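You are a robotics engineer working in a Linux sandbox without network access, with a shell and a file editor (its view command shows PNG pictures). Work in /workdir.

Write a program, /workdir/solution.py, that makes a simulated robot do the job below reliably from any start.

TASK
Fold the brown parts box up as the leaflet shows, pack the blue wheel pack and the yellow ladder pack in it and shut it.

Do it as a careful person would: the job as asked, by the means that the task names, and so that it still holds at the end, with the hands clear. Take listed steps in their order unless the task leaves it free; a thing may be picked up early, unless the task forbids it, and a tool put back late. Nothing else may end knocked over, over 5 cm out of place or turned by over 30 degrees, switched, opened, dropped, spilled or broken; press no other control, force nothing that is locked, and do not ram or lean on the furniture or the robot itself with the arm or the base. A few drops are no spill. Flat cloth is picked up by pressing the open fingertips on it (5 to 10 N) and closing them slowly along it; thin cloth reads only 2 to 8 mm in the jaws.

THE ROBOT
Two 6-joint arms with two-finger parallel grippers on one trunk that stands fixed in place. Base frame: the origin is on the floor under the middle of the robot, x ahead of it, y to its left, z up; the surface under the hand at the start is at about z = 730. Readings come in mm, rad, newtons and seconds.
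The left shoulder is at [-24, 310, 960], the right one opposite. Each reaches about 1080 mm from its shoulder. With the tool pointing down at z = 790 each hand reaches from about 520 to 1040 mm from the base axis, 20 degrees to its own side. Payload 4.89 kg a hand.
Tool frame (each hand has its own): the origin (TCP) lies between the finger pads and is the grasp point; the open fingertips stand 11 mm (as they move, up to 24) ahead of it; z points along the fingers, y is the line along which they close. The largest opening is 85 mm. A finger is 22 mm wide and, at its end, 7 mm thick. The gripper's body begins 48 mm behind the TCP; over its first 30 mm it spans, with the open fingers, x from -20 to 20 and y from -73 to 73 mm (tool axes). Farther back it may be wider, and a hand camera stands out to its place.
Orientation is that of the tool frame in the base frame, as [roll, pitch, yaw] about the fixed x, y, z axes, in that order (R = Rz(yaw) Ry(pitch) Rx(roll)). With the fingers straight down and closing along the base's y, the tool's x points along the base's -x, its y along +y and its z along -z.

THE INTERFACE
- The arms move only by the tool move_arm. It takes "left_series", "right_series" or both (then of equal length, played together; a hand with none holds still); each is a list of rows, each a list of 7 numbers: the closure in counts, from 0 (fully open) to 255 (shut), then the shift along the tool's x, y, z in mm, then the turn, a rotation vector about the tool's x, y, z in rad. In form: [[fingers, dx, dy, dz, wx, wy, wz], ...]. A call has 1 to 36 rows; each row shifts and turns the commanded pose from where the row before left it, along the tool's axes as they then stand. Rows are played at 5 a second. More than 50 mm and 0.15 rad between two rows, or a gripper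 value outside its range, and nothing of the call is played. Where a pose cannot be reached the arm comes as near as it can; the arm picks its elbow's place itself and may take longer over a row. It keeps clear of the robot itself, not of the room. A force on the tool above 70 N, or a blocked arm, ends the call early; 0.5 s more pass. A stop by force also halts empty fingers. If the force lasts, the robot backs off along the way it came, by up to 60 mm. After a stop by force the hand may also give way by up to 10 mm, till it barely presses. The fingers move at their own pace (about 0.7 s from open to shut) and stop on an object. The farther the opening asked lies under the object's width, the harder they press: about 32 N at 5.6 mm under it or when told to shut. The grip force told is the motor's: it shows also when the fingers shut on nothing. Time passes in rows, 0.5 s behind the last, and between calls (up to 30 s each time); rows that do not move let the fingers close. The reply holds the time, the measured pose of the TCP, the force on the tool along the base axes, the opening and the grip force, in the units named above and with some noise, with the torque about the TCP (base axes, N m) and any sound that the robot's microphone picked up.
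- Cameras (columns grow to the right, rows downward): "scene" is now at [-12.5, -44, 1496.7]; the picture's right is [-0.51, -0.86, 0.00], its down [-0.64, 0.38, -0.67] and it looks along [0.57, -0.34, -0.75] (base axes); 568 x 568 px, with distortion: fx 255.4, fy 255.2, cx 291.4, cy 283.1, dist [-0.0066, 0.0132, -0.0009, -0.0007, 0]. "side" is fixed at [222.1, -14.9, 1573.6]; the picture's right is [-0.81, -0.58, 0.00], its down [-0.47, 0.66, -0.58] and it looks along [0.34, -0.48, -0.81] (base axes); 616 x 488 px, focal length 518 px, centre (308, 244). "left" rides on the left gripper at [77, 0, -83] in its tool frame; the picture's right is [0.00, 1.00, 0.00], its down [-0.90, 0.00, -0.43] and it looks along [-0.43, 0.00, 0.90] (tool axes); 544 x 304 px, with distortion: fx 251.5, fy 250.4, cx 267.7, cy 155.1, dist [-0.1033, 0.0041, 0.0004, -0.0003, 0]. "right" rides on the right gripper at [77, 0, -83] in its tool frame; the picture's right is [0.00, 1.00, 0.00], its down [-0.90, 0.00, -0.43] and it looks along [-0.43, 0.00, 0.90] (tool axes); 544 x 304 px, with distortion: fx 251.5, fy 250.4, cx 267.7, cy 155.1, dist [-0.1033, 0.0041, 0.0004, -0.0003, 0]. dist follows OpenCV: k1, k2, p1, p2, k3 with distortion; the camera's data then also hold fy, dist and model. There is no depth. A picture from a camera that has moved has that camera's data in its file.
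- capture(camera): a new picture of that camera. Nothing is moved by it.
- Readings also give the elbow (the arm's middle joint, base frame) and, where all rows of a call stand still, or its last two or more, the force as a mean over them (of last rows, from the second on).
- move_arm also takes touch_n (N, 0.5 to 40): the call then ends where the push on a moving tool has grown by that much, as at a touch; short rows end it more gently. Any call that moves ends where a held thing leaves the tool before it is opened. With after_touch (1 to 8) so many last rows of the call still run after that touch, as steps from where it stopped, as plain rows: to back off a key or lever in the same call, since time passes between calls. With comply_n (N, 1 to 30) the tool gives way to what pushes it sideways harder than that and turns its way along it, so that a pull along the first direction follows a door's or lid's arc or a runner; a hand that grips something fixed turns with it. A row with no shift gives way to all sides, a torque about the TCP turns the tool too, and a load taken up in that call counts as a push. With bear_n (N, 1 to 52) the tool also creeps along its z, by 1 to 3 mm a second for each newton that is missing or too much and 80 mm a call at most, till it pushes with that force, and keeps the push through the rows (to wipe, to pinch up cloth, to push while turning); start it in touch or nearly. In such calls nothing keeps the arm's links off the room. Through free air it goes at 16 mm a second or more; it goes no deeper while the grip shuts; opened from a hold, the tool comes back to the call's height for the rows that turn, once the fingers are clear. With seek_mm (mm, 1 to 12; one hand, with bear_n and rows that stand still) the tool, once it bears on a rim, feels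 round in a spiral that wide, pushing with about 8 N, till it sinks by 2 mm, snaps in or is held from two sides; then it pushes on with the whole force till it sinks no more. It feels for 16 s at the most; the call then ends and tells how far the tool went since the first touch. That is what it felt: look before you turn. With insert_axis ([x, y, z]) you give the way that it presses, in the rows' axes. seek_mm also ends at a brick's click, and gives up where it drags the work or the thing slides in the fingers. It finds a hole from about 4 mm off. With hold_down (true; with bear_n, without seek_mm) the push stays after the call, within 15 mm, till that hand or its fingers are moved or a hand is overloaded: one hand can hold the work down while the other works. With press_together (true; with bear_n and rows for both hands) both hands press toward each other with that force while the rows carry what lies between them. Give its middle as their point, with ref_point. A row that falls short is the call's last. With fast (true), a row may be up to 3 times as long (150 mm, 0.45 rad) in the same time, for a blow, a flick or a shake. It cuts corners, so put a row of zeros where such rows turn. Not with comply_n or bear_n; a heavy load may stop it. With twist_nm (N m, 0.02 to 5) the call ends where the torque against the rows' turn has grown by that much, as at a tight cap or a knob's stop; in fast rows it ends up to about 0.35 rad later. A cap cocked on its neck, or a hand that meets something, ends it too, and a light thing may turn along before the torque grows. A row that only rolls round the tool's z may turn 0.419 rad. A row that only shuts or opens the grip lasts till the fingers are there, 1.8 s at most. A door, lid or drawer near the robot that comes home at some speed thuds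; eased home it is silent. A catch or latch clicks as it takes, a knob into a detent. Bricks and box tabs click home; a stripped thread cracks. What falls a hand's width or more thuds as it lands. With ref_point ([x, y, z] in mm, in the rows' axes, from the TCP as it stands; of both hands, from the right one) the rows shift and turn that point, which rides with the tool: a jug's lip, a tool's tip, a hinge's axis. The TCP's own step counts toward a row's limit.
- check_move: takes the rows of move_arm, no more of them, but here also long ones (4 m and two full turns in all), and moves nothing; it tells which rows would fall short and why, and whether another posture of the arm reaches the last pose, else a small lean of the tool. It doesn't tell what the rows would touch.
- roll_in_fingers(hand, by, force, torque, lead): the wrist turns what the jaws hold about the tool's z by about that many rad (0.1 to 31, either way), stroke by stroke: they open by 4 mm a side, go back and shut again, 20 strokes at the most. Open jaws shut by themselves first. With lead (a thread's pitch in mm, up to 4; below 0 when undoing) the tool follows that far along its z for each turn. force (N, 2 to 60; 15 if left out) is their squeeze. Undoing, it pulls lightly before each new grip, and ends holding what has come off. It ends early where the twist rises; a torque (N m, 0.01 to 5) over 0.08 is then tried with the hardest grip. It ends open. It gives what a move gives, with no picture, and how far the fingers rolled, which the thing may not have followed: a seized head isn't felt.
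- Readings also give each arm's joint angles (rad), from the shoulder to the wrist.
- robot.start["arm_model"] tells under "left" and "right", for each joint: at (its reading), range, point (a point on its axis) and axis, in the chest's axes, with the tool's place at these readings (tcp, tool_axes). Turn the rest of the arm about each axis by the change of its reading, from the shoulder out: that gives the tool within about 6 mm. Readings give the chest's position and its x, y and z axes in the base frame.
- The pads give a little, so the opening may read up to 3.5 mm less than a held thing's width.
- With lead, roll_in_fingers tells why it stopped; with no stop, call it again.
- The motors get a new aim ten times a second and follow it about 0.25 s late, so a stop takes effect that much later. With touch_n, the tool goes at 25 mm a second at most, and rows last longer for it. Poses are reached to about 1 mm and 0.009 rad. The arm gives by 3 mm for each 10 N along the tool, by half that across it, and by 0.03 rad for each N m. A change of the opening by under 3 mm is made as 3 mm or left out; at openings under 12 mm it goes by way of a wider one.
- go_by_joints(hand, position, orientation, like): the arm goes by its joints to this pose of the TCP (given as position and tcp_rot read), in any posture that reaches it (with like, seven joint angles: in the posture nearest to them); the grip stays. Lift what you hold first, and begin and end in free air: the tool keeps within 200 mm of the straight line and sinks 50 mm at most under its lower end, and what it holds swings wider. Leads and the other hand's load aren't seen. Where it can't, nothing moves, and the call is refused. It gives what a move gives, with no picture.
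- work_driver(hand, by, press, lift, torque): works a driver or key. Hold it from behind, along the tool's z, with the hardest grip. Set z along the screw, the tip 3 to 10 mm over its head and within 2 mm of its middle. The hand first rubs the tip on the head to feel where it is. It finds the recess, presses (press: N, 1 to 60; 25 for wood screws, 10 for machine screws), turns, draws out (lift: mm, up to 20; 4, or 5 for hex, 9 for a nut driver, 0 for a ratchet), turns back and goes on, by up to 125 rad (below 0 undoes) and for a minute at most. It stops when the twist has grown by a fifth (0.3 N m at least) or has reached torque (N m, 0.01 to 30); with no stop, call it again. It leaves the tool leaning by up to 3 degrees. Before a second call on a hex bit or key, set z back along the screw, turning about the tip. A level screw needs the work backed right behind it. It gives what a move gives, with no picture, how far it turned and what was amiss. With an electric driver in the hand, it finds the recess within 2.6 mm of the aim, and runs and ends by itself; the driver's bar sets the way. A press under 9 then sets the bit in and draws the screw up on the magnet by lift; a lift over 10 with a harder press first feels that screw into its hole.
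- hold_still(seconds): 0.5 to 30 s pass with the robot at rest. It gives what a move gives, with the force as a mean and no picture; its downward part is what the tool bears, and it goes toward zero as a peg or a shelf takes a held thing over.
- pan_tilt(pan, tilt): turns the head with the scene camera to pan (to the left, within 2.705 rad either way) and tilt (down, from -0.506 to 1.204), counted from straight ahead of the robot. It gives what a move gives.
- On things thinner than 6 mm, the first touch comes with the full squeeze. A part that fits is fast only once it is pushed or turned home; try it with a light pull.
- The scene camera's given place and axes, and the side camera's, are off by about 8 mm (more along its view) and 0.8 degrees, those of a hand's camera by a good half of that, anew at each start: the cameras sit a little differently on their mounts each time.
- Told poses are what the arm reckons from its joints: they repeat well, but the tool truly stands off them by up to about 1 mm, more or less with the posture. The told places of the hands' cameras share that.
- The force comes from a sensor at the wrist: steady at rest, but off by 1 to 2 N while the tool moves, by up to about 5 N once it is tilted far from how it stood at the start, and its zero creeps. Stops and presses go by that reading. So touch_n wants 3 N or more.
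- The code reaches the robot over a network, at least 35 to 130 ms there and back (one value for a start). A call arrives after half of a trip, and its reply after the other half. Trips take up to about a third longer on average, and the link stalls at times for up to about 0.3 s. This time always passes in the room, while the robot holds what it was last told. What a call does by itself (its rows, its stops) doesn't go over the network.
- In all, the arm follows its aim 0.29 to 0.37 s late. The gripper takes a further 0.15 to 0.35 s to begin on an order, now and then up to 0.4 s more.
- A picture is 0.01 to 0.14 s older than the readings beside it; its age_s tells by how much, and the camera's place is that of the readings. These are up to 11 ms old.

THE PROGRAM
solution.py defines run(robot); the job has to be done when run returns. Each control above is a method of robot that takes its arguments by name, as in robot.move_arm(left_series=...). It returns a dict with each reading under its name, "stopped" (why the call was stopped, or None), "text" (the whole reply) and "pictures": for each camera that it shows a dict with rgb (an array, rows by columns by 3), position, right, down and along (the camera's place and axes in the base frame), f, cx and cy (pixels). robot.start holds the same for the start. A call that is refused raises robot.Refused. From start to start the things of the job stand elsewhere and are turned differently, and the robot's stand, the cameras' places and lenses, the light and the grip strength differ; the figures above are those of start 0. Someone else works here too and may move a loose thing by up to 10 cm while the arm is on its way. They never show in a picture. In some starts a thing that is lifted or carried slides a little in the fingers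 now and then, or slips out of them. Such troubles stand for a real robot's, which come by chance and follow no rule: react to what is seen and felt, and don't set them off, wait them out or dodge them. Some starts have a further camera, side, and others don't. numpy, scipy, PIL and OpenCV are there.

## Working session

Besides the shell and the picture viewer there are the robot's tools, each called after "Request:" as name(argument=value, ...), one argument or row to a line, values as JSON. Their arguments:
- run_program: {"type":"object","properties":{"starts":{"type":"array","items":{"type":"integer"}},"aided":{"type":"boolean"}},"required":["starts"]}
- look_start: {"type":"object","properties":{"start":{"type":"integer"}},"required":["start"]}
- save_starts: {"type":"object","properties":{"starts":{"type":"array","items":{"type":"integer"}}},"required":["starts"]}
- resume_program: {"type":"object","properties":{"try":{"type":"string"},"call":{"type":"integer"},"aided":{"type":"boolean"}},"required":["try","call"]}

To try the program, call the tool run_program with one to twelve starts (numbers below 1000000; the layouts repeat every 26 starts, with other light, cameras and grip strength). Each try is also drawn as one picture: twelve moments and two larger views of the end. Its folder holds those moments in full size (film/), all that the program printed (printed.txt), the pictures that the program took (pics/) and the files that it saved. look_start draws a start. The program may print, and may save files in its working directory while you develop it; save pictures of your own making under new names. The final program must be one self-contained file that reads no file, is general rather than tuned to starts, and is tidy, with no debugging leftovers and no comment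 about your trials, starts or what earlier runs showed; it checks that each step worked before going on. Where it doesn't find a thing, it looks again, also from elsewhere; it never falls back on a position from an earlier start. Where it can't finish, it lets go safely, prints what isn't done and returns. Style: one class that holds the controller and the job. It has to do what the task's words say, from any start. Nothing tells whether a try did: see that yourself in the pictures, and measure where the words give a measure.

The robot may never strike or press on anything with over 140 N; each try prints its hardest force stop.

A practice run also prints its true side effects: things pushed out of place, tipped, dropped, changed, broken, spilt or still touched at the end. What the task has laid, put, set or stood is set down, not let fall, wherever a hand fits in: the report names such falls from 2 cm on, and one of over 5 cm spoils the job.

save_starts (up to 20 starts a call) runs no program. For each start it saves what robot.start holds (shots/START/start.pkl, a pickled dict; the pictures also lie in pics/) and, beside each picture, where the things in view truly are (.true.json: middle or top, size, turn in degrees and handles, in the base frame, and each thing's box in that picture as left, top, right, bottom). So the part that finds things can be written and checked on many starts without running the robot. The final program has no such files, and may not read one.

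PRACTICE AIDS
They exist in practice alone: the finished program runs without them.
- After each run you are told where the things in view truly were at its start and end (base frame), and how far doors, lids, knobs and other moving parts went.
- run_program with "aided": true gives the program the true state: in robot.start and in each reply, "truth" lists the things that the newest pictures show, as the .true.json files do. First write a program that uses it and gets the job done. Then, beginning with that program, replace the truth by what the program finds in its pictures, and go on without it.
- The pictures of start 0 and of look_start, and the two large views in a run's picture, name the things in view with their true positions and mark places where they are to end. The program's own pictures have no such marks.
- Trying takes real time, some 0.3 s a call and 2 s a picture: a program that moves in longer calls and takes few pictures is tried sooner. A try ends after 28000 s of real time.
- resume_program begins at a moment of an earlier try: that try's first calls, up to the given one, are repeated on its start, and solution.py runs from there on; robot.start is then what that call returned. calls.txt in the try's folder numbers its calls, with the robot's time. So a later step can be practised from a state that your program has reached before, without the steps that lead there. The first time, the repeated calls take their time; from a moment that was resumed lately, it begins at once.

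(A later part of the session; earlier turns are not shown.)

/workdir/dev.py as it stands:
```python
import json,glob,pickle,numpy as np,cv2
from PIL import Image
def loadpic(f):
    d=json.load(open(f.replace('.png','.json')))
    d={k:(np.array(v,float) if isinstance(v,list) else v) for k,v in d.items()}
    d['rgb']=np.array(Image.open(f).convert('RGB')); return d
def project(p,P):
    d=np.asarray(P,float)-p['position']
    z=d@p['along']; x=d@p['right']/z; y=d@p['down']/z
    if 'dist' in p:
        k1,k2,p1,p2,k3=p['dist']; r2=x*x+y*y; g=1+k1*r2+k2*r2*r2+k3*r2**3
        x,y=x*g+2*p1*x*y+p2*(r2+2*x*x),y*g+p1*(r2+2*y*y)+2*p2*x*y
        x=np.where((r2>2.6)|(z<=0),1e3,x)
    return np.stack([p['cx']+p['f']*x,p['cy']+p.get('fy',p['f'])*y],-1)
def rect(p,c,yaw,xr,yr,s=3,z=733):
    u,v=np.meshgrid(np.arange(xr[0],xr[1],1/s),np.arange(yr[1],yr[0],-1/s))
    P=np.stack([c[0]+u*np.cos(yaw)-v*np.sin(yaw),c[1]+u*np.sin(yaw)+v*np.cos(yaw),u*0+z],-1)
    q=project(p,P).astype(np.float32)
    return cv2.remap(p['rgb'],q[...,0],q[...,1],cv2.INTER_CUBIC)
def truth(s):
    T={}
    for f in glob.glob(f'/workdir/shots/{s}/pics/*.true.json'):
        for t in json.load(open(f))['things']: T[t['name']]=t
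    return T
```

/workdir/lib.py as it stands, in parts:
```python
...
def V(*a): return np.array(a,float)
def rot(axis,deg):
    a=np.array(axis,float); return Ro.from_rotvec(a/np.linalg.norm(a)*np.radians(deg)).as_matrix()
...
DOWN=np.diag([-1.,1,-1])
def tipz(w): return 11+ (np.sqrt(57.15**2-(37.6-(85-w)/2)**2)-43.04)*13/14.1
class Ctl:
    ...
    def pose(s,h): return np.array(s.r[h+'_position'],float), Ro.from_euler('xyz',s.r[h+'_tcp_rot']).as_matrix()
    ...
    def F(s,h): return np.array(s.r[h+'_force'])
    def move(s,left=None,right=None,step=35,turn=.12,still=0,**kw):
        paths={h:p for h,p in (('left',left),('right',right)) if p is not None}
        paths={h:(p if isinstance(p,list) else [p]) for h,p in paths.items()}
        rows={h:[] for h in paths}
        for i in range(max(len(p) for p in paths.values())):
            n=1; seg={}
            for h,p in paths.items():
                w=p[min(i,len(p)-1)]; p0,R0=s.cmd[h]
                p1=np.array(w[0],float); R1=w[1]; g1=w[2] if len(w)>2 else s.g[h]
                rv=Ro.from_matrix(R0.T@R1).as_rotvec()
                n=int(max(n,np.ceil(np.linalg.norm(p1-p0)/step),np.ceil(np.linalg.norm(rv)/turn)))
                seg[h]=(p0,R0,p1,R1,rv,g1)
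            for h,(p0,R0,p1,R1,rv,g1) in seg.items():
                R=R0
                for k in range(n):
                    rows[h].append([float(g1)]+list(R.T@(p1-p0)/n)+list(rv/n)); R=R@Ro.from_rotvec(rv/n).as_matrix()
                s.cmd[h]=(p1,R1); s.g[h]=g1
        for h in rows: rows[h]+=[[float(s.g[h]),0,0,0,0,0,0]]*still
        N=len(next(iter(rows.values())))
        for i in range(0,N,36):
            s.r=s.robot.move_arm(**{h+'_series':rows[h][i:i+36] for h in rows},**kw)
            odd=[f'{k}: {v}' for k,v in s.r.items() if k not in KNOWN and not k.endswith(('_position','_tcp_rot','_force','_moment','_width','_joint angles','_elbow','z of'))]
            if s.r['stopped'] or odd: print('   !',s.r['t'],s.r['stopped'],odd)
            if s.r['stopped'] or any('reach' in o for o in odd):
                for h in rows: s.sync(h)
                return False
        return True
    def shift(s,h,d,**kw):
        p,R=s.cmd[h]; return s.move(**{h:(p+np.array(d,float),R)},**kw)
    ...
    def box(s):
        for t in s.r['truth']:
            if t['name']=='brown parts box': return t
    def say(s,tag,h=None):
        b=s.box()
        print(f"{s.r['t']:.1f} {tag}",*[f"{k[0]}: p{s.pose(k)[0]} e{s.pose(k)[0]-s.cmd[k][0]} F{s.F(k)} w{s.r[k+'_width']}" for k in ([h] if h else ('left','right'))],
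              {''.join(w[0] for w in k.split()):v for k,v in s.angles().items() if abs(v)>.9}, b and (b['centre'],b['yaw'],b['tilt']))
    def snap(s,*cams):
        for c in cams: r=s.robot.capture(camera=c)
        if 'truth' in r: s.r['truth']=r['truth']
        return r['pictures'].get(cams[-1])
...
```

View /workdir/runs/004_start9/film.png

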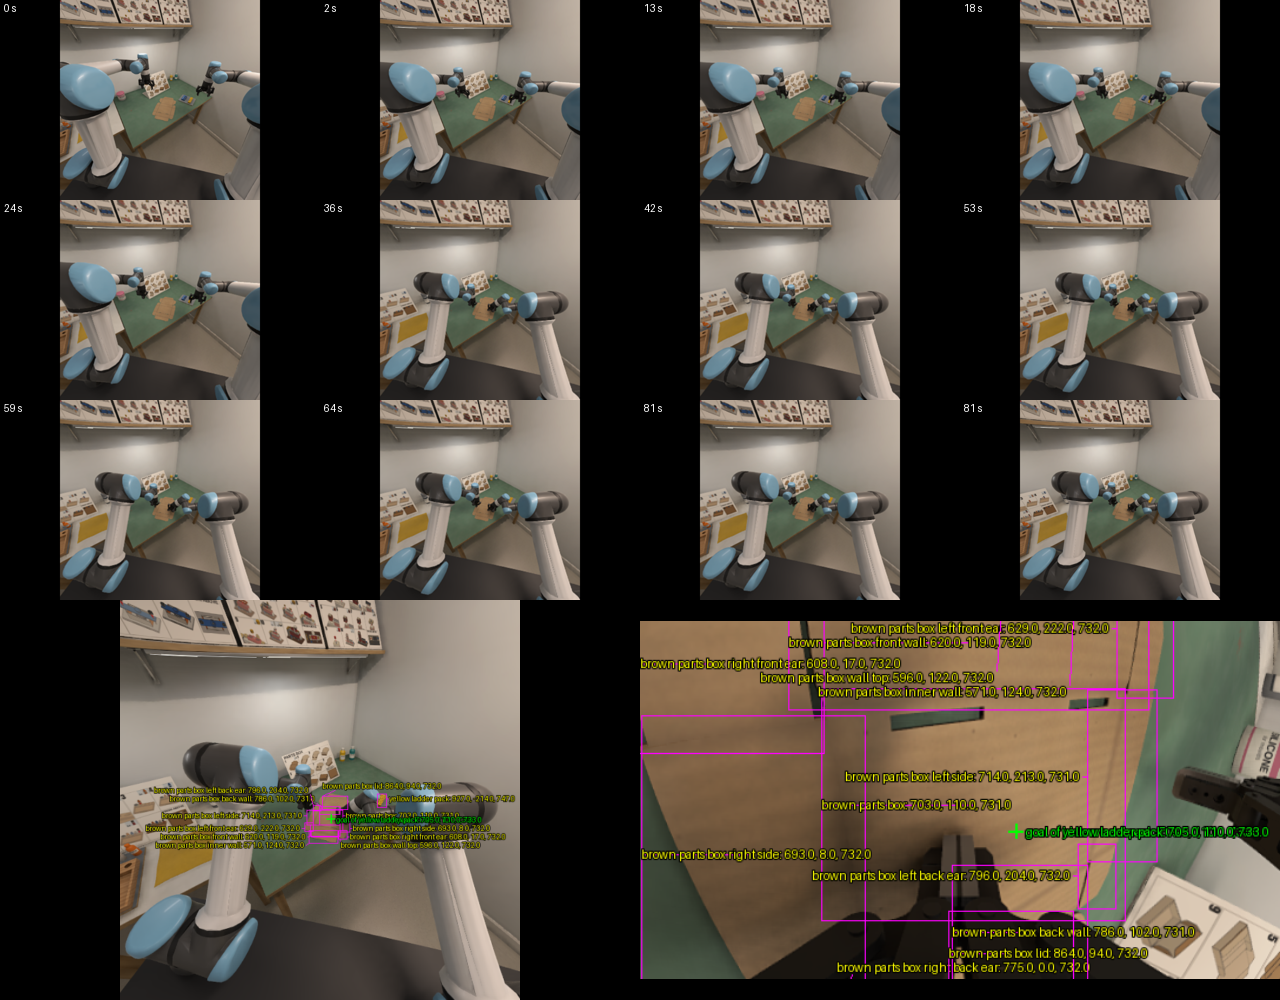

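```bash
cd /workdir; sed -i "s/'_joint angles','_elbow','z of'))\]/'_joint angles','_elbow','z of','mean force')) and not k.startswith('stopped')]/; s/print('   !',s.r\['t'\],s.r\['stopped'\],odd)/print('   !',s.r['t'],(s.r['stopped'] or '')[:75],odd)/" lib.py
cat >> lib.py <<'E'
def look(cam_pos,along,down):
    along=np.array(along,float);along/=np.linalg.norm(along)
    down=np.array(down,float);down-=along*(down@along);down/=np.linalg.norm(down)
    C=np.c_[np.cross(down,along),down,along]
    Ct=np.c_[[0,1,0],[-0.902,0,-0.432],[-0.432,0,0.902]]
    R=Ro.from_matrix(C@Ct.T).as_matrix()
    return np.array(cam_pos)-R@np.array([77,0,-83]),R
E
cat > solution.py <<'E'
import sys; sys.path.insert(0,'/workdir')
from lib import *
import pickle
def run(robot):
    c=Ctl(robot); log=[]
    P=V(600,100,900)
    def shot():
        c.move(left=c.cmd['left'],right=c.cmd['right'],still=2); p=c.snap('right'); log.append((p,c.pose('left'),c.r['left_width'])); c.say('s')
    c.move(left=(P,DOWN,0),right=(V(600,-300,950),DOWN,0))
    c.move(right=look(P+V(0,-260,20),Y,Z))
    for yaw,g in ((0,0),(90,0),(90,128),(90,255),(0,255)):
        c.move(left=(P,rot(Z,yaw)@DOWN,g)); shot()
    c.move(right=look(P+V(0,-135,-5),Y,Z))
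    for yaw,g in ((0,255),(45,255),(90,255),(90,150)):
        c.move(left=(P,rot(Z,yaw)@DOWN,g)); shot()
    pickle.dump(log,open('log.pkl','wb'))
E
```

```text
(no output)
```

Request:
run_program(
  starts=[5],
  aided=true,
)

```text
start 5: the program ran to its end; ended at 37 s after 30 calls; force stops 0; side effects: none; picture: runs/005_start5/film.png
truly, at the start (base frame, mm): brown parts box middle [639.0, 112.0, 731.0], turned -9.0 degrees; blue wheel pack middle [900.0, -121.0, 747.0], turned -161.0 degrees; brown parts box inside top [640.0, 114.0, 733.0], turned -9.0 degrees; yellow ladder pack middle [871.0, -35.0, 747.0], turned -161.0 degrees; brown parts box left back ear middle [551.0, 210.0, 731.0], turned to 0.0 degrees (shut 90.0, open 0.0); brown parts box left lid wing middle [574.0, 289.0, 731.0], turned to 0.0 degrees (shut 90.0, open 0.0); brown parts box left side middle [537.0, 129.0, 731.0], turned to 0.0 degrees (shut 90.0, open 0.0); brown parts box back wall middle [652.0, 195.0, 731.0], turned to -0.0 degrees (shut 90.0, open 0.0); brown parts box lid middle [665.0, 272.0, 731.0], turned to -0.0 degrees (shut 90.0, open 0.0); brown parts box left front ear middle [524.0, 45.0, 731.0], turned to -0.0 degrees (shut 90.0, open 0.0); brown parts box lid flap middle [676.0, 344.0, 731.0], turned to 0.0 degrees (shut 90.0, open 0.0); brown parts box front wall middle [626.0, 30.0, 731.0], turned to -0.0 degrees (shut 90.0, open 0.0); spares project board middle [885.0, -78.0, 734.0], turned -161.0 degrees; brown parts box right back ear middle [754.0, 178.0, 731.0], turned to 0.0 degrees (shut 90.0, open 0.0); brown parts box wall top middle [622.0, 6.0, 731.0], turned to -0.0 degrees (shut 90.0, open 0.0); brown parts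 box right lid wing middle [757.0, 260.0, 731.0], turned to 0.0 degrees (shut 90.0, open 0.0)
truly, at the end (base frame, mm): brown parts box middle [639.0, 112.0, 731.0], turned -9.0 degrees; blue wheel pack middle [900.0, -121.0, 747.0], turned -161.0 degrees; brown parts box inside top [640.0, 114.0, 733.0], turned -9.0 degrees; yellow ladder pack middle [871.0, -35.0, 747.0], turned -161.0 degrees; brown parts box left side middle [537.0, 129.0, 731.0], turned to 0.0 degrees (shut 90.0, open 0.0); brown parts box front wall middle [626.0, 30.0, 731.0], turned to -0.0 degrees (shut 90.0, open 0.0); brown parts box left front ear middle [524.0, 45.0, 731.0], turned to -0.0 degrees (shut 90.0, open 0.0); brown parts box wall top middle [622.0, 6.0, 731.0], turned to -0.0 degrees (shut 90.0, open 0.0); brown parts box back wall middle [652.0, 195.0, 731.0], turned to -0.0 degrees (shut 90.0, open 0.0); brown parts box left back ear middle [551.0, 210.0, 731.0], turned to 0.0 degrees (shut 90.0, open 0.0); brown parts box inner wall middle [618.0, -18.0, 731.0], turned to 0.0 degrees (shut 90.0, open 0.0); brown parts box right side middle [741.0, 96.0, 731.0], turned to 0.0 degrees (shut 90.0, open 0.0); brown parts box right front ear middle [727.0, 12.0, 731.0], turned to -0.0 degrees (shut 90.0, open 0.0); brown parts box right back ear middle [754.0, 178.0, 731.0], turned to 0.0 degrees (shut 90.0, open 0.0); brown parts box lid middle [665.0, 272.0, 731.0], turned to -0.0 degrees (shut 90.0, open 0.0); brown parts box left lid wing middle [574.0, 289.0, 731.0], turned to 0.0 degrees (shut 90.0, open 0.0)
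truly, parts that move: brown parts box left back ear turns from 90 (shut) to 0 (open) degrees: 0 at the start, 0 to 0 on the way, 0 at the end; brown parts box left lid wing turns from 90 (shut) to 0 (open) degrees: 0 at the start, 0 to 0 on the way, 0 at the end; brown parts box left side turns from 90 (shut) to 0 (open) degrees: 0 at the start, 0 to 0 on the way, 0 at the end; brown parts box back wall turns from 90 (shut) to 0 (open) degrees: -0 at the start, -0 to -0 on the way, -0 at the end; brown parts box lid turns from 90 (shut) to 0 (open) degrees: -0 at the start, -0 to -0 on the way, -0 at the end; brown parts box left front ear turns from 90 (shut) to 0 (open) degrees: -0 at the start, -0 to -0 on the way, -0 at the end; brown parts box lid flap turns from 90 (shut) to 0 (open) degrees: 0 at the start, 0 to 0 on the way, 0 at the end; brown parts box front wall turns from 90 (shut) to 0 (open) degrees: -0 at the start, -0 to -0 on the way, -0 at the end
8.1 s l: p[599.6 100.3 900.2] e[-0.4  0.3  0.2] F[-0.2  0.3 -0.2] w85.1 r: p[599.4 -52.8 952.9] e[-0.6 -0.9 -0.7] F[-2.  -0.6 -0.8] w85.1 {} ([639.0, 112.0, 731.0], -9.0, 0)
12.9 s l: p[600.1 100.2 900. ] e[0.1 0.2 0. ] F[-0.5 -0.2 -0.3] w85.1 r: p[599.3 -52.8 952.9] e[-0.7 -0.9 -0.7] F[-1.7 -1.  -0.9] w85.1 {} ([639.0, 112.0, 731.0], -9.0, 0)
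15.7 s l: p[600.1 100.2 900. ] e[0.1 0.2 0. ] F[-0.6 -0.4 -0.1] w42.8 r: p[599.3 -52.8 952.9] e[-0.7 -0.9 -0.7] F[-1.9 -0.6 -0.8] w85.1 {} ([639.0, 112.0, 731.0], -9.0, 0)
18.6 s l: p[600.1 100.2 900. ] e[0.1 0.2 0. ] F[-0.4 -0.1 -0.3] w0.0 r: p[599.4 -52.8 953. ] e[-0.6 -0.9 -0.6] F[-1.7 -0.6 -1.1] w85.1 {} ([639.0, 112.0, 731.0], -9.0, 0)
23.4 s l: p[599.9 100.1 900.1] e[-0.1  0.1  0.1] F[-0.2 -0.2 -0.3] w0.0 r: p[599.3 -52.8 952.9] e[-0.7 -0.9 -0.7] F[-1.8 -0.5 -0.8] w85.1 {} ([639.0, 112.0, 731.0], -9.0, 0)
27.1 s l: p[599.9 100.1 900.1] e[-0.1  0.1  0.1] F[-0.6 -0.3 -0.5] w0.0 r: p[599.4  72.8 927.8] e[-0.6 -0.3 -0.8] F[-1.7 -1.  -0.3] w85.1 {} ([639.0, 112.0, 731.0], -9.0, 0)
30.6 s l: p[599.9 100.  900.2] e[-0.1  0.   0.2] F[-0.2  0.  -0.4] w0.0 r: p[599.4  72.8 927.8] e[-0.6 -0.3 -0.8] F[-1.8 -0.8  0. ] w85.1 {} ([639.0, 112.0, 731.0], -9.0, 0)
34.0 s l: p[593.9  98.9 899.6] e[-6.1 -1.1 -0.4] F[-23.9   0.2   1.7] w0.0 r: p[604.3  71.7 928.1] e[ 4.3 -1.4 -0.5] F[23.1 -0.1 -2. ] w85.1 {} ([639.0, 112.0, 731.0], -9.0, 0)
36.8 s l: p[593.6  98.6 900.2] e[-6.4 -1.4  0.2] F[-25.4   1.1   1.7] w34.8 r: p[604.8  71.7 928.4] e[ 4.8 -1.4 -0.2] F[24.3 -0.8 -2.1] w85.1 {} ([639.0, 112.0, 731.0], -9.0, 0)
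```

```bash
cd /workdir; python3 -c "
from dev import *
from scipy.spatial.transform import Rotation as Ro
L=pickle.load(open('runs/005_start5/log.pkl','rb'))
out=[]
for i in (0,1,2,3,5,6):
    p,(P,R),w=L[i]
    s=3 if i<5 else 6; half=100 if i<5 else 50
    u,v=np.meshgrid(np.arange(-half,half,1/s),np.arange(half*1.5,-half*.5-10*(i>4),-1/s)[:600])
    if i>4: v=v-10
    Q=P+np.stack([u,u*0,v],-1)
    q=project(p,Q).astype(np.float32)
    im=cv2.remap(p['rgb'],q[...,0],q[...,1],cv2.INTER_CUBIC)
    im=(255*(im/255.)**.5).astype(np.uint8)
    for k in range(-200,200,20):
        x=int((k+half)*s); cv2.line(im,(x,0),(x,8),(255,255,0)); cv2.putText(im,str(k),(x,20),0,.35,(255,255,0))
        y=int((v[0,0]-k)*s); cv2.line(im,(0,y),(8,y),(255,255,0)); cv2.putText(im,str(-k),(10,y),0,.35,(255,255,0))
    out.append(im)
Image.fromarray(np.vstack([np.hstack(out[:3]),np.hstack(out[3:])])).save('m.png')
"
```

```text
(no output)
```

View /workdir/m.png

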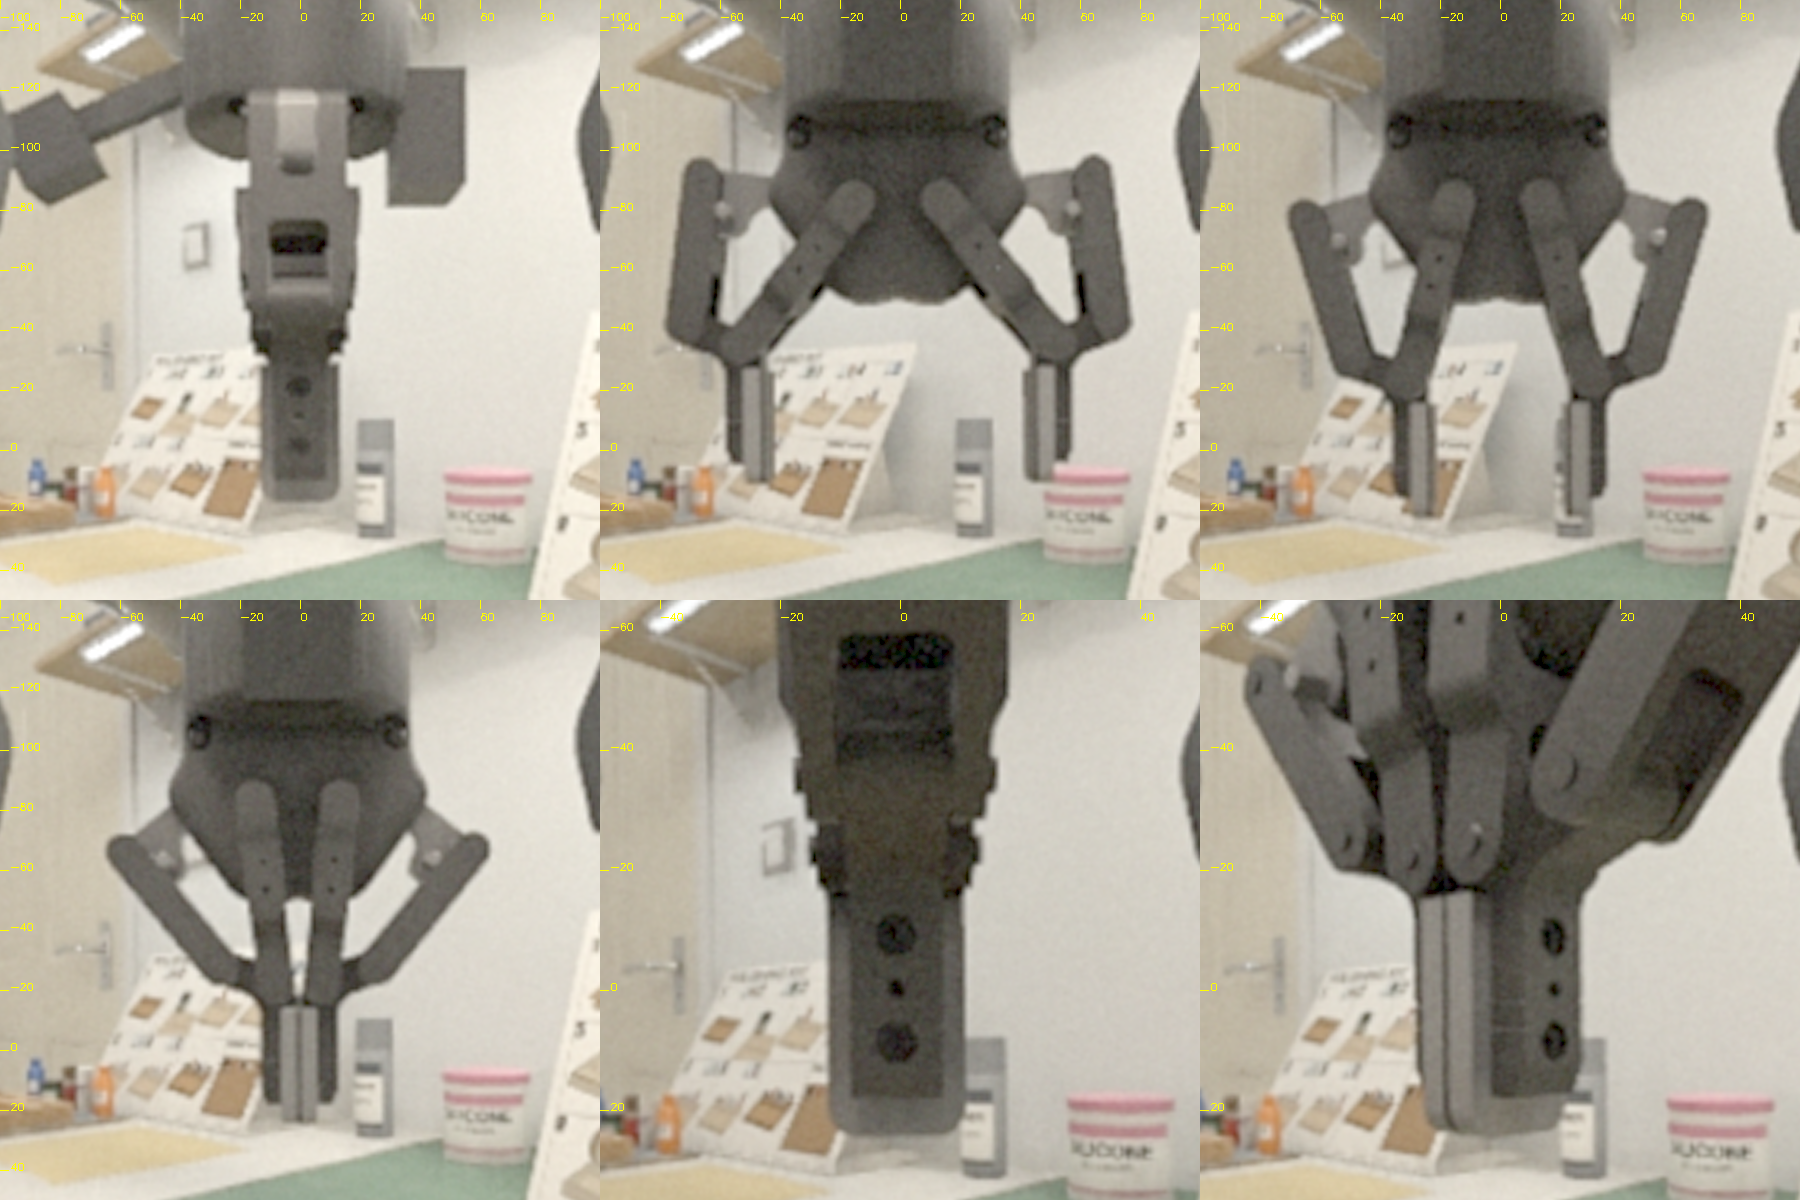

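```bash
cd /workdir; cat >> lib.py <<'E'
def tip(P,R,w=0,dy=0,dx=0): return P-R@V(dx,dy,tipz(w))
def counts(w): return float(np.clip((85.2-w)/.3365,0,255)) if w>0 else 255.
E
cat > solution.py <<'E'
import sys; sys.path.insert(0,'/workdir')
from lib import *
def run(robot):
    c=Ctl(robot); b=c.box(); B=rot(Z,b['yaw']); O=V(*b['centre'][:2],730)
    W=lambda x,y,z:O+B@V(x,y,z)
    Rd=B@rot(Z,90)@DOWN      # fingers close along box x, camera toward the front
    RR=rot(B@Y,35)@Rd
    c.move(left=(V(650,330,950),DOWN,255),right=(V(650,-200,950),DOWN,255))
    c.snap('side','scene')
    c.move(right=[(tip(W(60,0,60),RR),RR,255),(tip(W(60,0,10),RR),RR,255)])
    c.move(right=c.cmd['right'],still=8,bear_n=20,hold_down=True,insert_axis=list(RR.T@-Z)); c.say('hold','right')
    for name,RL,w,dx,dy in (('outer',Rd,0,0,-7),('edge',rot(Z,90)@Rd,0,-11,0),('inner',Rd,85,0,42.5)):
        print('=====',name)
        g=counts(w)
        c.move(left=[(tip(W(-135,0,40),RL,w,dy,dx),RL,g),(tip(W(-135,0,5),RL,w,dy,dx),RL,g)])
        if name=='inner':
            RL=rot(B@Y,-6)@RL; c.move(left=(tip(W(-135,0,5),RL,w,dy,dx),RL,g))
        c.shift('left',(0,0,-10),step=1,touch_n=3); c.say('touch')
        c.shift('left',(0,0,.3),still=2)
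        c.shift('left',B@V(7,0,0),still=2); c.say('near','left')
        F0=c.F('left')
        for i in range(14):
            c.shift('left',B@V(.6,0,0),still=2); c.say('in','left')
            if np.linalg.norm(c.F('left')-F0)>6: break
        c.snap('right','left')
        for i in range(6):
            c.shift('left',B@V(.1*i,0,1.5),still=2); c.say('lift','left')
        c.snap('right')
        c.shift('left',B@V(-15,0,0),still=2); c.say('out')
E
```

```text
(no output)
```

Request:
run_program(
  starts=[9],
  aided=true,
)

```text
start 9: the program ran to its end; ended at 109 s after 83 calls; force stops 0; side effects: spares box is still touched; picture: runs/006_start9/film.png
truly, at the start (base frame, mm): brown parts box middle [703.0, 110.0, 731.0], turned -96.0 degrees; blue wheel pack middle [961.0, -131.0, 747.0], turned -23.0 degrees; brown parts box inside top [705.0, 110.0, 733.0], turned -96.0 degrees; yellow ladder pack middle [927.0, -214.0, 747.0], turned -23.0 degrees; brown parts box left front ear middle [629.0, 222.0, 731.0], turned to -0.0 degrees (shut 90.0, open 0.0); brown parts box left side middle [714.0, 213.0, 731.0], turned to 0.0 degrees (shut 90.0, open 0.0); brown parts box left back ear middle [796.0, 204.0, 731.0], turned to 0.0 degrees (shut 90.0, open 0.0); brown parts box front wall middle [620.0, 119.0, 731.0], turned to -0.0 degrees (shut 90.0, open 0.0); brown parts box wall top middle [596.0, 122.0, 731.0], turned to -0.0 degrees (shut 90.0, open 0.0); brown parts box inner wall middle [571.0, 124.0, 731.0], turned to 0.0 degrees (shut 90.0, open 0.0); spares project board middle [944.0, -172.0, 734.0], turned -23.0 degrees; brown parts box right side middle [693.0, 8.0, 731.0], turned to 0.0 degrees (shut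 90.0, open 0.0); brown parts box right back ear middle [775.0, 0.0, 731.0], turned to 0.0 degrees (shut 90.0, open 0.0); brown parts box back wall middle [786.0, 102.0, 731.0], turned to -0.0 degrees (shut 90.0, open 0.0); brown parts box left lid wing middle [876.0, 186.0, 731.0], turned to 0.0 degrees (shut 90.0, open 0.0); brown parts box right front ear middle [608.0, 17.0, 731.0], turned to -0.0 degrees (shut 90.0, open 0.0)
truly, at the end (base frame, mm): brown parts box middle [704.0, 110.0, 731.0], turned -96.0 degrees; blue wheel pack middle [961.0, -131.0, 747.0], turned -23.0 degrees; brown parts box inside top [706.0, 110.0, 733.0], turned -96.0 degrees; yellow ladder pack middle [927.0, -214.0, 747.0], turned -23.0 degrees; brown parts box left side middle [714.0, 212.0, 732.0], turned to -0.0 degrees (shut 90.0, open 0.0); brown parts box right side middle [694.0, 7.0, 732.0], turned to 0.3 degrees (shut 90.0, open 0.0); brown parts box left back ear middle [797.0, 204.0, 732.0], turned to 0.1 degrees (shut 90.0, open 0.0); brown parts box left front ear middle [629.0, 221.0, 732.0], turned to -0.0 degrees (shut 90.0, open 0.0); brown parts box right back ear middle [776.0, -1.0, 732.0], turned to 0.1 degrees (shut 90.0, open 0.0); brown parts box right front ear middle [609.0, 16.0, 732.0], turned to 0.0 degrees (shut 90.0, open 0.0); brown parts box back wall middle [787.0, 101.0, 731.0], turned to 0.1 degrees (shut 90.0, open 0.0); brown parts box front wall middle [621.0, 118.0, 732.0], turned to 0.0 degrees (shut 90.0, open 0.0); brown parts box wall top middle [596.0, 121.0, 732.0], turned to -0.0 degrees (shut 90.0, open 0.0); brown parts box inner wall middle [572.0, 123.0, 732.0], turned to -0.0 degrees (shut 90.0, open 0.0); brown parts box left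 lid wing middle [877.0, 186.0, 732.0], turned to -0.0 degrees (shut 90.0, open 0.0); brown parts box right lid wing middle [858.0, 1.0, 732.0], turned to 0.0 degrees (shut 90.0, open 0.0)
truly, parts that move: brown parts box left front ear turns from 90 (shut) to 0 (open) degrees: -0 at the start, -0 to -0 on the way, -0 at the end; brown parts box left side turns from 90 (shut) to 0 (open) degrees: 0 at the start, 0 to 10.8 on the way, -0 at the end; brown parts box left back ear turns from 90 (shut) to 0 (open) degrees: 0 at the start, 0 to 0.1 on the way, 0.1 at the end; brown parts box front wall turns from 90 (shut) to 0 (open) degrees: -0 at the start, -0 to -0 on the way, 0 at the end; brown parts box wall top turns from 90 (shut) to 0 (open) degrees: -0 at the start, -0 to -0 on the way, -0 at the end; brown parts box inner wall turns from 90 (shut) to 0 (open) degrees: 0 at the start, 0 to 0 on the way, -0 at the end; brown parts box right side turns from 90 (shut) to 0 (open) degrees: 0 at the start, 0 to 0.3 on the way, 0.3 at the end; brown parts box right back ear turns from 90 (shut) to 0 (open) degrees: 0 at the start, 0 to 0.1 on the way, 0.1 at the end
1.0], -96.0, 0)
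   ! 89.8  ['right_still pressing with: 20']
89.8 in l: p[712.5 194.9 746. ] e[ 0.7  0.8 -0.2] F[ 0.  -0.5  0.3] w85.3 {} ([704.0, 110.0, 731.0], -96.0, 0)
   ! 91.1  ['right_still pressing with: 20']
91.1 in l: p[712.2 194.  745.6] e[ 0.5  0.4 -0.6] F[-0.2 -0.4  0.4] w85.3 {} ([704.0, 110.0, 731.0], -96.0, 0)
   ! 92.5  ['right_still pressing with: 20']
92.5 in l: p[712.1 193.  745.7] e[ 0.4  0.  -0.5] F[ 0.   0.9 -0.1] w85.3 {} ([704.0, 110.0, 731.0], -96.0, 0)
   ! 93.8  ['right_still pressing with: 20']
93.8 in l: p[712.1 193.  745.8] e[ 0.5  0.6 -0.4] F[-0.3  0.8 -0.1] w85.3 {} ([704.0, 110.0, 731.0], -96.0, 0)
   ! 95.2  ['right_still pressing with: 20']
95.2 in l: p[712.1 192.9 745.5] e[ 0.6  1.1 -0.7] F[-0.3  3.   1.1] w85.3 {} ([704.0, 110.0, 731.0], -96.0, 0)
   ! 96.6  ['right_still pressing with: 20']
96.6 in l: p[712.1 192.9 745.5] e[ 0.6  1.7 -0.7] F[-0.2  3.   1. ] w85.3 {} ([704.0, 110.0, 731.0], -96.0, 0)
   ! 97.9  ['right_still pressing with: 20']
97.9 in l: p[712.3 192.7 745.8] e[ 0.9  2.1 -0.4] F[-0.4  5.4  0.1] w85.3 {} ([704.0, 110.0, 731.0], -96.0, 0)
   ! 99.2  ['right_still pressing with: 20']
99.2 in l: p[712.2 192.6 745.6] e[ 0.9  2.6 -0.6] F[1.5 5.9 0.9] w85.3 {} ([704.0, 110.0, 731.0], -96.0, 0)
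   ! 100.7  ['right_still pressing with: 20']
100.7 lift l: p[712.5 192.5 746.9] e[ 1.2  2.5 -0.8] F[-0.4  5.6 -0.3] w85.3 {'ls': 1.7} ([704.0, 110.0, 731.0], -96.0, 0)
   ! 102.1  ['right_still pressing with: 20']
102.1 lift l: p[712.3 192.4 748.1] e[ 1.   2.5 -1.1] F[ 1.2  6.1 -0.4] w85.3 {'ls': 3.4} ([704.0, 110.0, 731.0], -96.0, 0)
   ! 103.4  ['right_still pressing with: 20']
103.4 lift l: p[712.3 192.1 749.7] e[ 1.   2.4 -1. ] F[ 2.5  5.8 -0.5] w85.3 {'ls': 5.5} ([704.0, 110.0, 731.0], -96.0, 0)
   ! 104.8  ['right_still pressing with: 20']
104.8 lift l: p[712.2 191.6 751.4] e[ 0.9  2.2 -0.8] F[ 2.   8.  -0.9] w85.3 {'ls': 7.6} ([704.0, 110.0, 731.0], -96.0, 0)
   ! 106.1  ['right_still pressing with: 20']
106.1 lift l: p[712.2 191.4 752.1] e[ 1.   2.4 -1.6] F[ 2.   8.2 -0.5] w85.3 {'ls': 8.8} ([704.0, 110.0, 731.0], -96.0, 0)
   ! 107.5  ['right_still pressing with: 20']
107.5 lift l: p[712.2 191.1 753.8] e[ 1.   2.6 -1.4] F[ 1.3  7.8 -0.8] w85.3 {'ls': 10.8} ([704.0, 110.0, 732.0], -96.0, 0)
   ! 108.8  ['right_still pressing with: 20']
108.8 out l: p[713.4 203.2 754.4] e[ 0.6 -0.2 -0.8] F[ 0.3 -1.2 -0.1] w85.3 r: p[697.   35.7 752.9] e[ 1.7 -1.  -6.6] F[ 0.2 -1.6 19.9] w0.0 {} ([704.0, 110.0, 731.0], -96.0, 0)
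```

```bash
cd /workdir; cat $(ls -d runs/* | tail -1)/printed.txt | cut -c1-200
```

```text
   ! 7.6  ['right_still pressing with: 20']
7.6 hold r: p[695.8  36.6 753. ] e[ 0.5 -0.1 -6.5] F[-3.  -0.6 20. ] w0.0 {} ([703.0, 111.0, 731.0], -96.0, 0)
===== outer
   ! 10.7  ['right_still pressing with: 20']
   ! 13.0 stopped in row 9 (left hand): the force on the tool changed by as much as w ['right_still pressing with: 20']
13.0 touch l: p[716.8 251.4 754. ] e[0. 0. 0.] F[ 0.2 -0.8  0.1] w0.0 r: p[696.   36.6 753. ] e[ 0.7 -0.1 -6.5] F[-2.3 -1.2 19.9] w0.0 {} ([703.0, 111.0, 731.0], -96.0, 0)
   ! 14.3  ['right_still pressing with: 20']
   ! 15.7  ['right_still pressing with: 20']
15.7 near l: p[716.5 244.2 754.3] e[ 0.4 -0.2  0. ] F[ 0.  -0.4 -0.2] w0.0 {} ([703.0, 111.0, 731.0], -96.0, 0)
   ! 17.0  ['right_still pressing with: 20']
17.0 in l: p[716.5 244.3 754.3] e[0.5 0.5 0. ] F[ 0.3 -0.3 -0.1] w0.0 {} ([703.0, 111.0, 731.0], -96.0, 0)
   ! 18.3  ['right_still pressing with: 20']
18.3 in l: p[716.4 243.2 753.9] e[ 0.5 -0.  -0.4] F[ 0.  -0.7  0.2] w0.0 {} ([703.0, 111.0, 731.0], -96.0, 0)
   ! 19.7  ['right_still pressing with: 20']
19.7 in l: p[716.3 242.1 754.2] e[ 0.4 -0.5 -0.1] F[ 0.1 -0.9  0. ] w0.0 {} ([704.0, 111.0, 731.0], -96.0, 0)
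   ! 21.0  ['right_still pressing with: 20']
21.0 in l: p[716.3 242.2 754.1] e[ 0.5  0.1 -0.2] F[ 0.  -0.5  0.3] w0.0 {} ([704.0, 111.0, 731.0], -96.0, 0)
   ! 22.3  ['right_still pressing with: 20']
22.3 in l: p[716.5 241.1 754.1] e[ 0.7 -0.4 -0.2] F[ 0.  -0.5  0.4] w0.0 {} ([704.0, 111.0, 731.0], -96.0, 0)
   ! 23.7  ['right_still pressing with: 20']
23.7 in l: p[716.3 240.8 753.9] e[ 0.6 -0.1 -0.4] F[-0.1  1.2  1. ] w0.0 {} ([704.0, 111.0, 731.0], -96.0, 0)
   ! 25.0  ['right_still pressing with: 20']
25.0 in l: p[716.3 240.8 753.9] e[ 0.7  0.5 -0.4] F[0.  1.5 1.2] w0.0 {} ([704.0, 111.0, 731.0], -96.0, 0)
   ! 26.4  ['right_still pressing with: 20']
26.4 in l: p[716.3 240.6 754. ] e[ 0.7  0.9 -0.3] F[0.7 2.8 0.1] w0.0 {} ([704.0, 111.0, 731.0], -96.0, 0)
   ! 27.7  ['right_still pressing with: 20']
27.7 in l: p[716.3 240.6 754.1] e[ 0.8  1.5 -0.2] F[0.4 2.8 0.1] w0.0 {} ([704.0, 111.0, 731.0], -96.0, 0)
   ! 29.1  ['right_still pressing with: 20']
29.1 in l: p[716.3 239.9 754.4] e[0.9 1.4 0.1] F[0.  5.2 0.3] w0.0 {} ([704.0, 111.0, 731.0], -96.0, 0)
   ! 30.4  ['right_still pressing with: 20']
30.4 in l: p[716.4 239.8 754.1] e[ 1.   1.9 -0.2] F[-0.3  5.6  1.3] w0.0 {} ([704.0, 111.0, 731.0], -96.0, 0)
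   ! 31.8  ['right_still pressing with: 20']
31.8 lift l: p[716.5 239.9 754.9] e[ 1.1  2.  -0.9] F[ 0.   5.4 -0.2] w0.0 {'ls': 1.4} ([704.0, 110.0, 731.0], -96.0, 0)
   ! 33.2  ['right_still pressing with: 20']
33.2 lift l: p[716.3 239.5 756.8] e[ 0.9  1.7 -0.5] F[ 2.1  5.6 -0.6] w0.0 {'ls': 4.2} ([704.0, 110.0, 731.0], -96.0, 0)
   ! 34.5  ['right_still pressing with: 20']
34.5 lift l: p[716.3 239.5 757.8] e[ 1.   1.9 -1. ] F[ 0.3  5.4 -0.7] w0.0 {'ls': 5.5} ([704.0, 110.0, 731.0], -96.0, 0)
   ! 35.9  ['right_still pressing with: 20']
35.9 lift l: p[716.  239.1 759.6] e[ 0.7  1.8 -0.7] F[ 2.4  5.5 -1.1] w0.0 {'ls': 7.4} ([704.0, 110.0, 731.0], -96.0, 0)
   ! 37.2  ['right_still pressing with: 20']
37.2 lift l: p[716.5 239.3 760.7] e[ 1.2  2.4 -1.1] F[ 0.6  5.5 -1.3] w0.0 {'ls': 8.7} ([704.0, 110.0, 732.0], -96.0, 0)
   ! 38.5  ['right_still pressing with: 20']
38.5 lift l: p[716.3 238.6 762.3] e[ 1.1  2.2 -1. ] F[ 2.   7.  -1.1] w0.0 {'ls': 10.6} ([704.0, 110.0, 732.0], -96.0, 0)
   ! 39.9  ['right_still pressing with: 20']
39.9 out l: p[717.6 251.3 763. ] e[ 0.8 -0.  -0.3] F[-0.3 -0.3 -0.2] w0.0 r: p[696.4  36.1 753.1] e[ 1.1 -0.6 -6.4] F[-1.5 -1.7 19.8] w0.0 {} ([704.0, 110.0, 731.0], -96.0, 0)
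===== edge
   ! 43.7  ['right_still pressing with: 20']
   ! 45.3 stopped in row 5 (left hand): the force on the tool changed by as much as w ['right_still pressing with: 20']
45.3 touch l: p[716.2 233.2 756.9] e[0. 0. 0.] F[-0.2 -1.3  0.1] w0.0 r: p[696.5  36.2 753.1] e[ 1.2 -0.5 -6.4] F[-0.6 -1.4 19.6] w0.0 {} ([704.0, 110.0, 731.0], -96.0, 0)
   ! 46.6  ['right_still pressing with: 20']
   ! 48.0  ['right_still pressing with: 20']
48.0 near l: p[716.  226.2 757.3] e[ 0.5 -0.   0.1] F[ 0.1 -0.5  0.6] w0.0 {} ([704.0, 110.0, 731.0], -96.0, 0)
   ! 49.3  ['right_still pressing with: 20']
49.3 in l: p[715.9 225.1 756.8] e[ 0.5 -0.5 -0.4] F[-0.2 -0.6  1. ] w0.0 {} ([704.0, 110.0, 731.0], -96.0, 0)
   ! 50.6  ['right_still pressing with: 20']
50.6 in l: p[715.9 225.1 756.8] e[ 0.6  0.1 -0.4] F[ 0.1 -0.8  0.8] w0.0 {} ([704.0, 110.0, 731.0], -96.0, 0)
   ! 52.0  ['right_still pressing with: 20']
52.0 in l: p[715.6 224.1 757.2] e[ 0.3 -0.3  0. ] F[-0.3 -0.7  0.1] w0.0 {} ([704.0, 110.0, 731.0], -96.0, 0)
   ! 53.3  ['right_still pressing with: 20']
53.3 in l: p[715.6 224.2 757.2] e[0.4 0.3 0. ] F[-0.1 -0.8  0.3] w0.0 {} ([704.0, 110.0, 731.0], -96.0, 0)
   ! 54.7  ['right_still pressing with: 20']
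54.7 in l: p[715.5 222.9 756.9] e[ 0.3 -0.4 -0.3] F[-0.2 -0.5  0.6] w0.0 {} ([704.0, 110.0, 731.0], -96.0, 0)
   ! 56.0  ['right_still pressing with: 20']
56.0 in l: p[715.5 222.9 756.9] e[ 0.4  0.2 -0.3] F[-0.1 -0.8  0.6] w0.0 {} ([704.0, 110.0, 731.0], -96.0, 0)
   ! 57.3  ['right_still pressing with: 20']
57.3 in l: p[715.3 222.  757.2] e[ 0.3 -0.1  0. ] F[-0.5 -0.7 -0.3] w0.0 {} ([704.0, 110.0, 731.0], -96.0, 0)
   ! 58.7  ['right_still pressing with: 20']
58.7 in l: p[715.2 221.2 756.9] e[ 0.2 -0.3 -0.3] F[-0.1 -0.2  0.6] w0.0 {} ([704.0, 110.0, 731.0], -96.0, 0)
   ! 60.0  ['right_still pressing with: 20']
60.0 in l: p[715.2 221.2 756.9] e[ 0.3  0.3 -0.3] F[-0.2 -0.5  0.6] w0.0 {} ([704.0, 110.0, 731.0], -96.0, 0)
   ! 61.3  ['right_still pressing with: 20']
61.3 in l: p[715.  220.  757.2] e[ 0.2 -0.3  0. ] F[-0.5 -0.8 -0.1] w0.0 {} ([704.0, 110.0, 731.0], -96.0, 0)
   ! 62.7  ['right_still pressing with: 20']
62.7 in l: p[715.  220.1 757.2] e[0.2 0.4 0. ] F[-0.5 -0.7 -0.1] w0.0 {} ([704.0, 110.0, 731.0], -96.0, 0)
   ! 64.0  ['right_still pressing with: 20']
64.0 in l: p[714.7 218.8 756.8] e[-0.  -0.3 -0.4] F[ 0.2 -0.5  0.9] w0.0 {} ([704.0, 110.0, 731.0], -96.0, 0)
   ! 65.4  ['right_still pressing with: 20']
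65.4 in l: p[714.8 218.1 757.2] e[ 0.1 -0.4  0. ] F[-0.3 -0.7  0.2] w0.0 {} ([704.0, 110.0, 731.0], -96.0, 0)
   ! 66.7  ['right_still pressing with: 20']
66.7 in l: p[714.8 218.1 757.3] e[0.2 0.2 0.1] F[-0.5 -0.8  0.2] w0.0 {} ([704.0, 110.0, 731.0], -96.0, 0)
   ! 68.2  ['right_still pressing with: 20']
68.2 lift l: p[714.8 218.  758.3] e[ 0.2  0.1 -0.4] F[-0.4 -0.9 -0.4] w0.0 {} ([704.0, 110.0, 731.0], -96.0, 0)
   ! 69.5  ['right_still pressing with: 20']
69.5 lift l: p[714.4 217.7 759.7] e[-0.2 -0.1 -0.5] F[-0.3 -0.6 -0.4] w0.0 {} ([704.0, 110.0, 731.0], -96.0, 0)
   ! 70.8  ['right_still pressing with: 20']
70.8 lift l: p[715.1 217.4 761.4] e[ 0.5 -0.2 -0.3] F[-0.3 -0.6  0. ] w0.0 {} ([704.0, 110.0, 731.0], -96.0, 0)
   ! 72.2  ['right_still pressing with: 20']
72.2 lift l: p[714.7 217.4 762.7] e[ 0.2  0.1 -0.5] F[-0.1 -0.7 -0.4] w0.0 {} ([704.0, 110.0, 731.0], -96.0, 0)
   ! 73.5  ['right_still pressing with: 20']
73.5 lift l: p[714.9 216.6 764.3] e[ 0.4 -0.3 -0.4] F[-0.1 -0.7 -0.3] w0.0 {} ([704.0, 110.0, 731.0], -96.0, 0)
   ! 74.9  ['right_still pressing with: 20']
74.9 lift l: p[714.7 216.6 765.7] e[ 0.3  0.2 -0.5] F[ 0.1 -1.1 -0.5] w0.0 {} ([704.0, 110.0, 731.0], -96.0, 0)
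   ! 76.3  ['right_still pressing with: 20']
76.3 out l: p[716.9 230.8 766.4] e[ 0.9 -0.5  0.2] F[-0.4 -1.2  0.5] w0.0 r: p[696.8  36.3 753.1] e[ 1.5 -0.4 -6.4] F[ 0.  -0.6 19.6] w0.0 {} ([704.0, 110.0, 731.0], -96.0, 0)
===== inner
   ! 80.0  ['right_still pressing with: 20']
   ! 80.9  ['right_still pressing with: 20']
   ! 83.1 stopped in row 8 (left hand): the force on the tool changed by as much as w ['right_still pressing with: 20']
83.1 touch l: p[712.7 202.9 745.9] e[0. 0. 0.] F[ 0.1 -0.8  0.3] w85.3 r: p[696.8  36.4 753.1] e[ 1.5 -0.3 -6.4] F[ 0.3 -0.8 19.7] w0.0 {} ([704.0, 110.0, 731.0], -96.0, 0)
   ! 84.4  ['right_still pressing with: 20']
   ! 85.8  ['right_still pressing with: 20']
85.8 near l: p[712.4 196.  745.6] e[ 0.4  0.1 -0.6] F[ 0.3 -0.3  0.5] w85.3 {} ([704.0, 110.0, 731.0], -96.0, 0)
   ! 87.1  ['right_still pressing with: 20']
87.1 in l: p[712.5 196.1 745.6] e[ 0.6  0.8 -0.6] F[ 0.2 -0.4  0.3] w85.3 {} ([704.0, 110.0, 731.0], -96.0, 0)
   ! 88.5  ['right_still pressing with: 20']
88.5 in l: p[712.5 194.8 746.1] e[ 0.7  0.1 -0.1] F[ 0.2 -0.4  0.2] w85.3 {} ([704.0, 110.0, 731.0], -96.0, 0)
   ! 89.8  ['right_still pressing with: 20']
89.8 in l: p[712.5 194.9 746. ] e[ 0.7  0.8 -0.2] F[ 0.  -0.5  0.3] w85.3 {} ([704.0, 110.0, 731.0], -96.0, 0)
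   ! 91.1  ['right_still pressing with: 20']
91.1 in l: p[712.2 194.  745.6] e[ 0.5  0.4 -0.6] F[-0.2 -0.4  0.4] w85.3 {} ([704.0, 110.0, 731.0], -96.0, 0)
   ! 92.5  ['right_still pressing with: 20']
92.5 in l: p[712.1 193.  745.7] e[ 0.4  0.  -0.5] F[ 0.   0.9 -0.1] w85.3 {} ([704.0, 110.0, 731.0], -96.0, 0)
   ! 93.8  ['right_still pressing with: 20']
93.8 in l: p[712.1 193.  745.8] e[ 0.5  0.6 -0.4] F[-0.3  0.8 -0.1] w85.3 {} ([704.0, 110.0, 731.0], -96.0, 0)
   ! 95.2  ['right_still pressing with: 20']
95.2 in l: p[712.1 192.9 745.5] e[ 0.6  1.1 -0.7] F[-0.3  3.   1.1] w85.3 {} ([704.0, 110.0, 731.0], -96.0, 0)
   ! 96.6  ['right_still pressing with: 20']
96.6 in l: p[712.1 192.9 745.5] e[ 0.6  1.7 -0.7] F[-0.2  3.   1. ] w85.3 {} ([704.0, 110.0, 731.0], -96.0, 0)
   ! 97.9  ['right_still pressing with: 20']
97.9 in l: p[712.3 192.7 745.8] e[ 0.9  2.1 -0.4] F[-0.4  5.4  0.1] w85.3 {} ([704.0, 110.0, 731.0], -96.0, 0)
   ! 99.2  ['right_still pressing with: 20']
99.2 in l: p[712.2 192.6 745.6] e[ 0.9  2.6 -0.6] F[1.5 5.9 0.9] w85.3 {} ([704.0, 110.0, 731.0], -96.0, 0)
   ! 100.7  ['right_still pressing with: 20']
100.7 lift l: p[712.5 192.5 746.9] e[ 1.2  2.5 -0.8] F[-0.4  5.6 -0.3] w85.3 {'ls': 1.7} ([704.0, 110.0, 731.0], -96.0, 0)
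   ! 102.1  ['right_still pressing with: 20']
102.1 lift l: p[712.3 192.4 748.1] e[ 1.   2.5 -1.1] F[ 1.2  6.1 -0.4] w85.3 {'ls': 3.4} ([704.0, 110.0, 731.0], -96.0, 0)
   ! 103.4  ['right_still pressing with: 20']
103.4 lift l: p[712.3 192.1 749.7] e[ 1.   2.4 -1. ] F[ 2.5  5.8 -0.5] w85.3 {'ls': 5.5} ([704.0, 110.0, 731.0], -96.0, 0)
   ! 104.8  ['right_still pressing with: 20']
104.8 lift l: p[712.2 191.6 751.4] e[ 0.9  2.2 -0.8] F[ 2.   8.  -0.9] w85.3 {'ls': 7.6} ([704.0, 110.0, 731.0], -96.0, 0)
   ! 106.1  ['right_still pressing with: 20']
106.1 lift l: p[712.2 191.4 752.1] e[ 1.   2.4 -1.6] F[ 2.   8.2 -0.5] w85.3 {'ls': 8.8} ([704.0, 110.0, 731.0], -96.0, 0)
   ! 107.5  ['right_still pressing with: 20']
107.5 lift l: p[712.2 191.1 753.8] e[ 1.   2.6 -1.4] F[ 1.3  7.8 -0.8] w85.3 {'ls': 10.8} ([704.0, 110.0, 732.0], -96.0, 0)
   ! 108.8  ['right_still pressing with: 20']
108.8 out l: p[713.4 203.2 754.4] e[ 0.6 -0.2 -0.8] F[ 0.3 -1.2 -0.1] w85.3 r: p[697.   35.7 752.9] e[ 1.7 -1.  -6.6] F[ 0.2 -1.6 19.9] w0.0 {} ([704.0, 110.0, 731.0], -96.0, 0)
```

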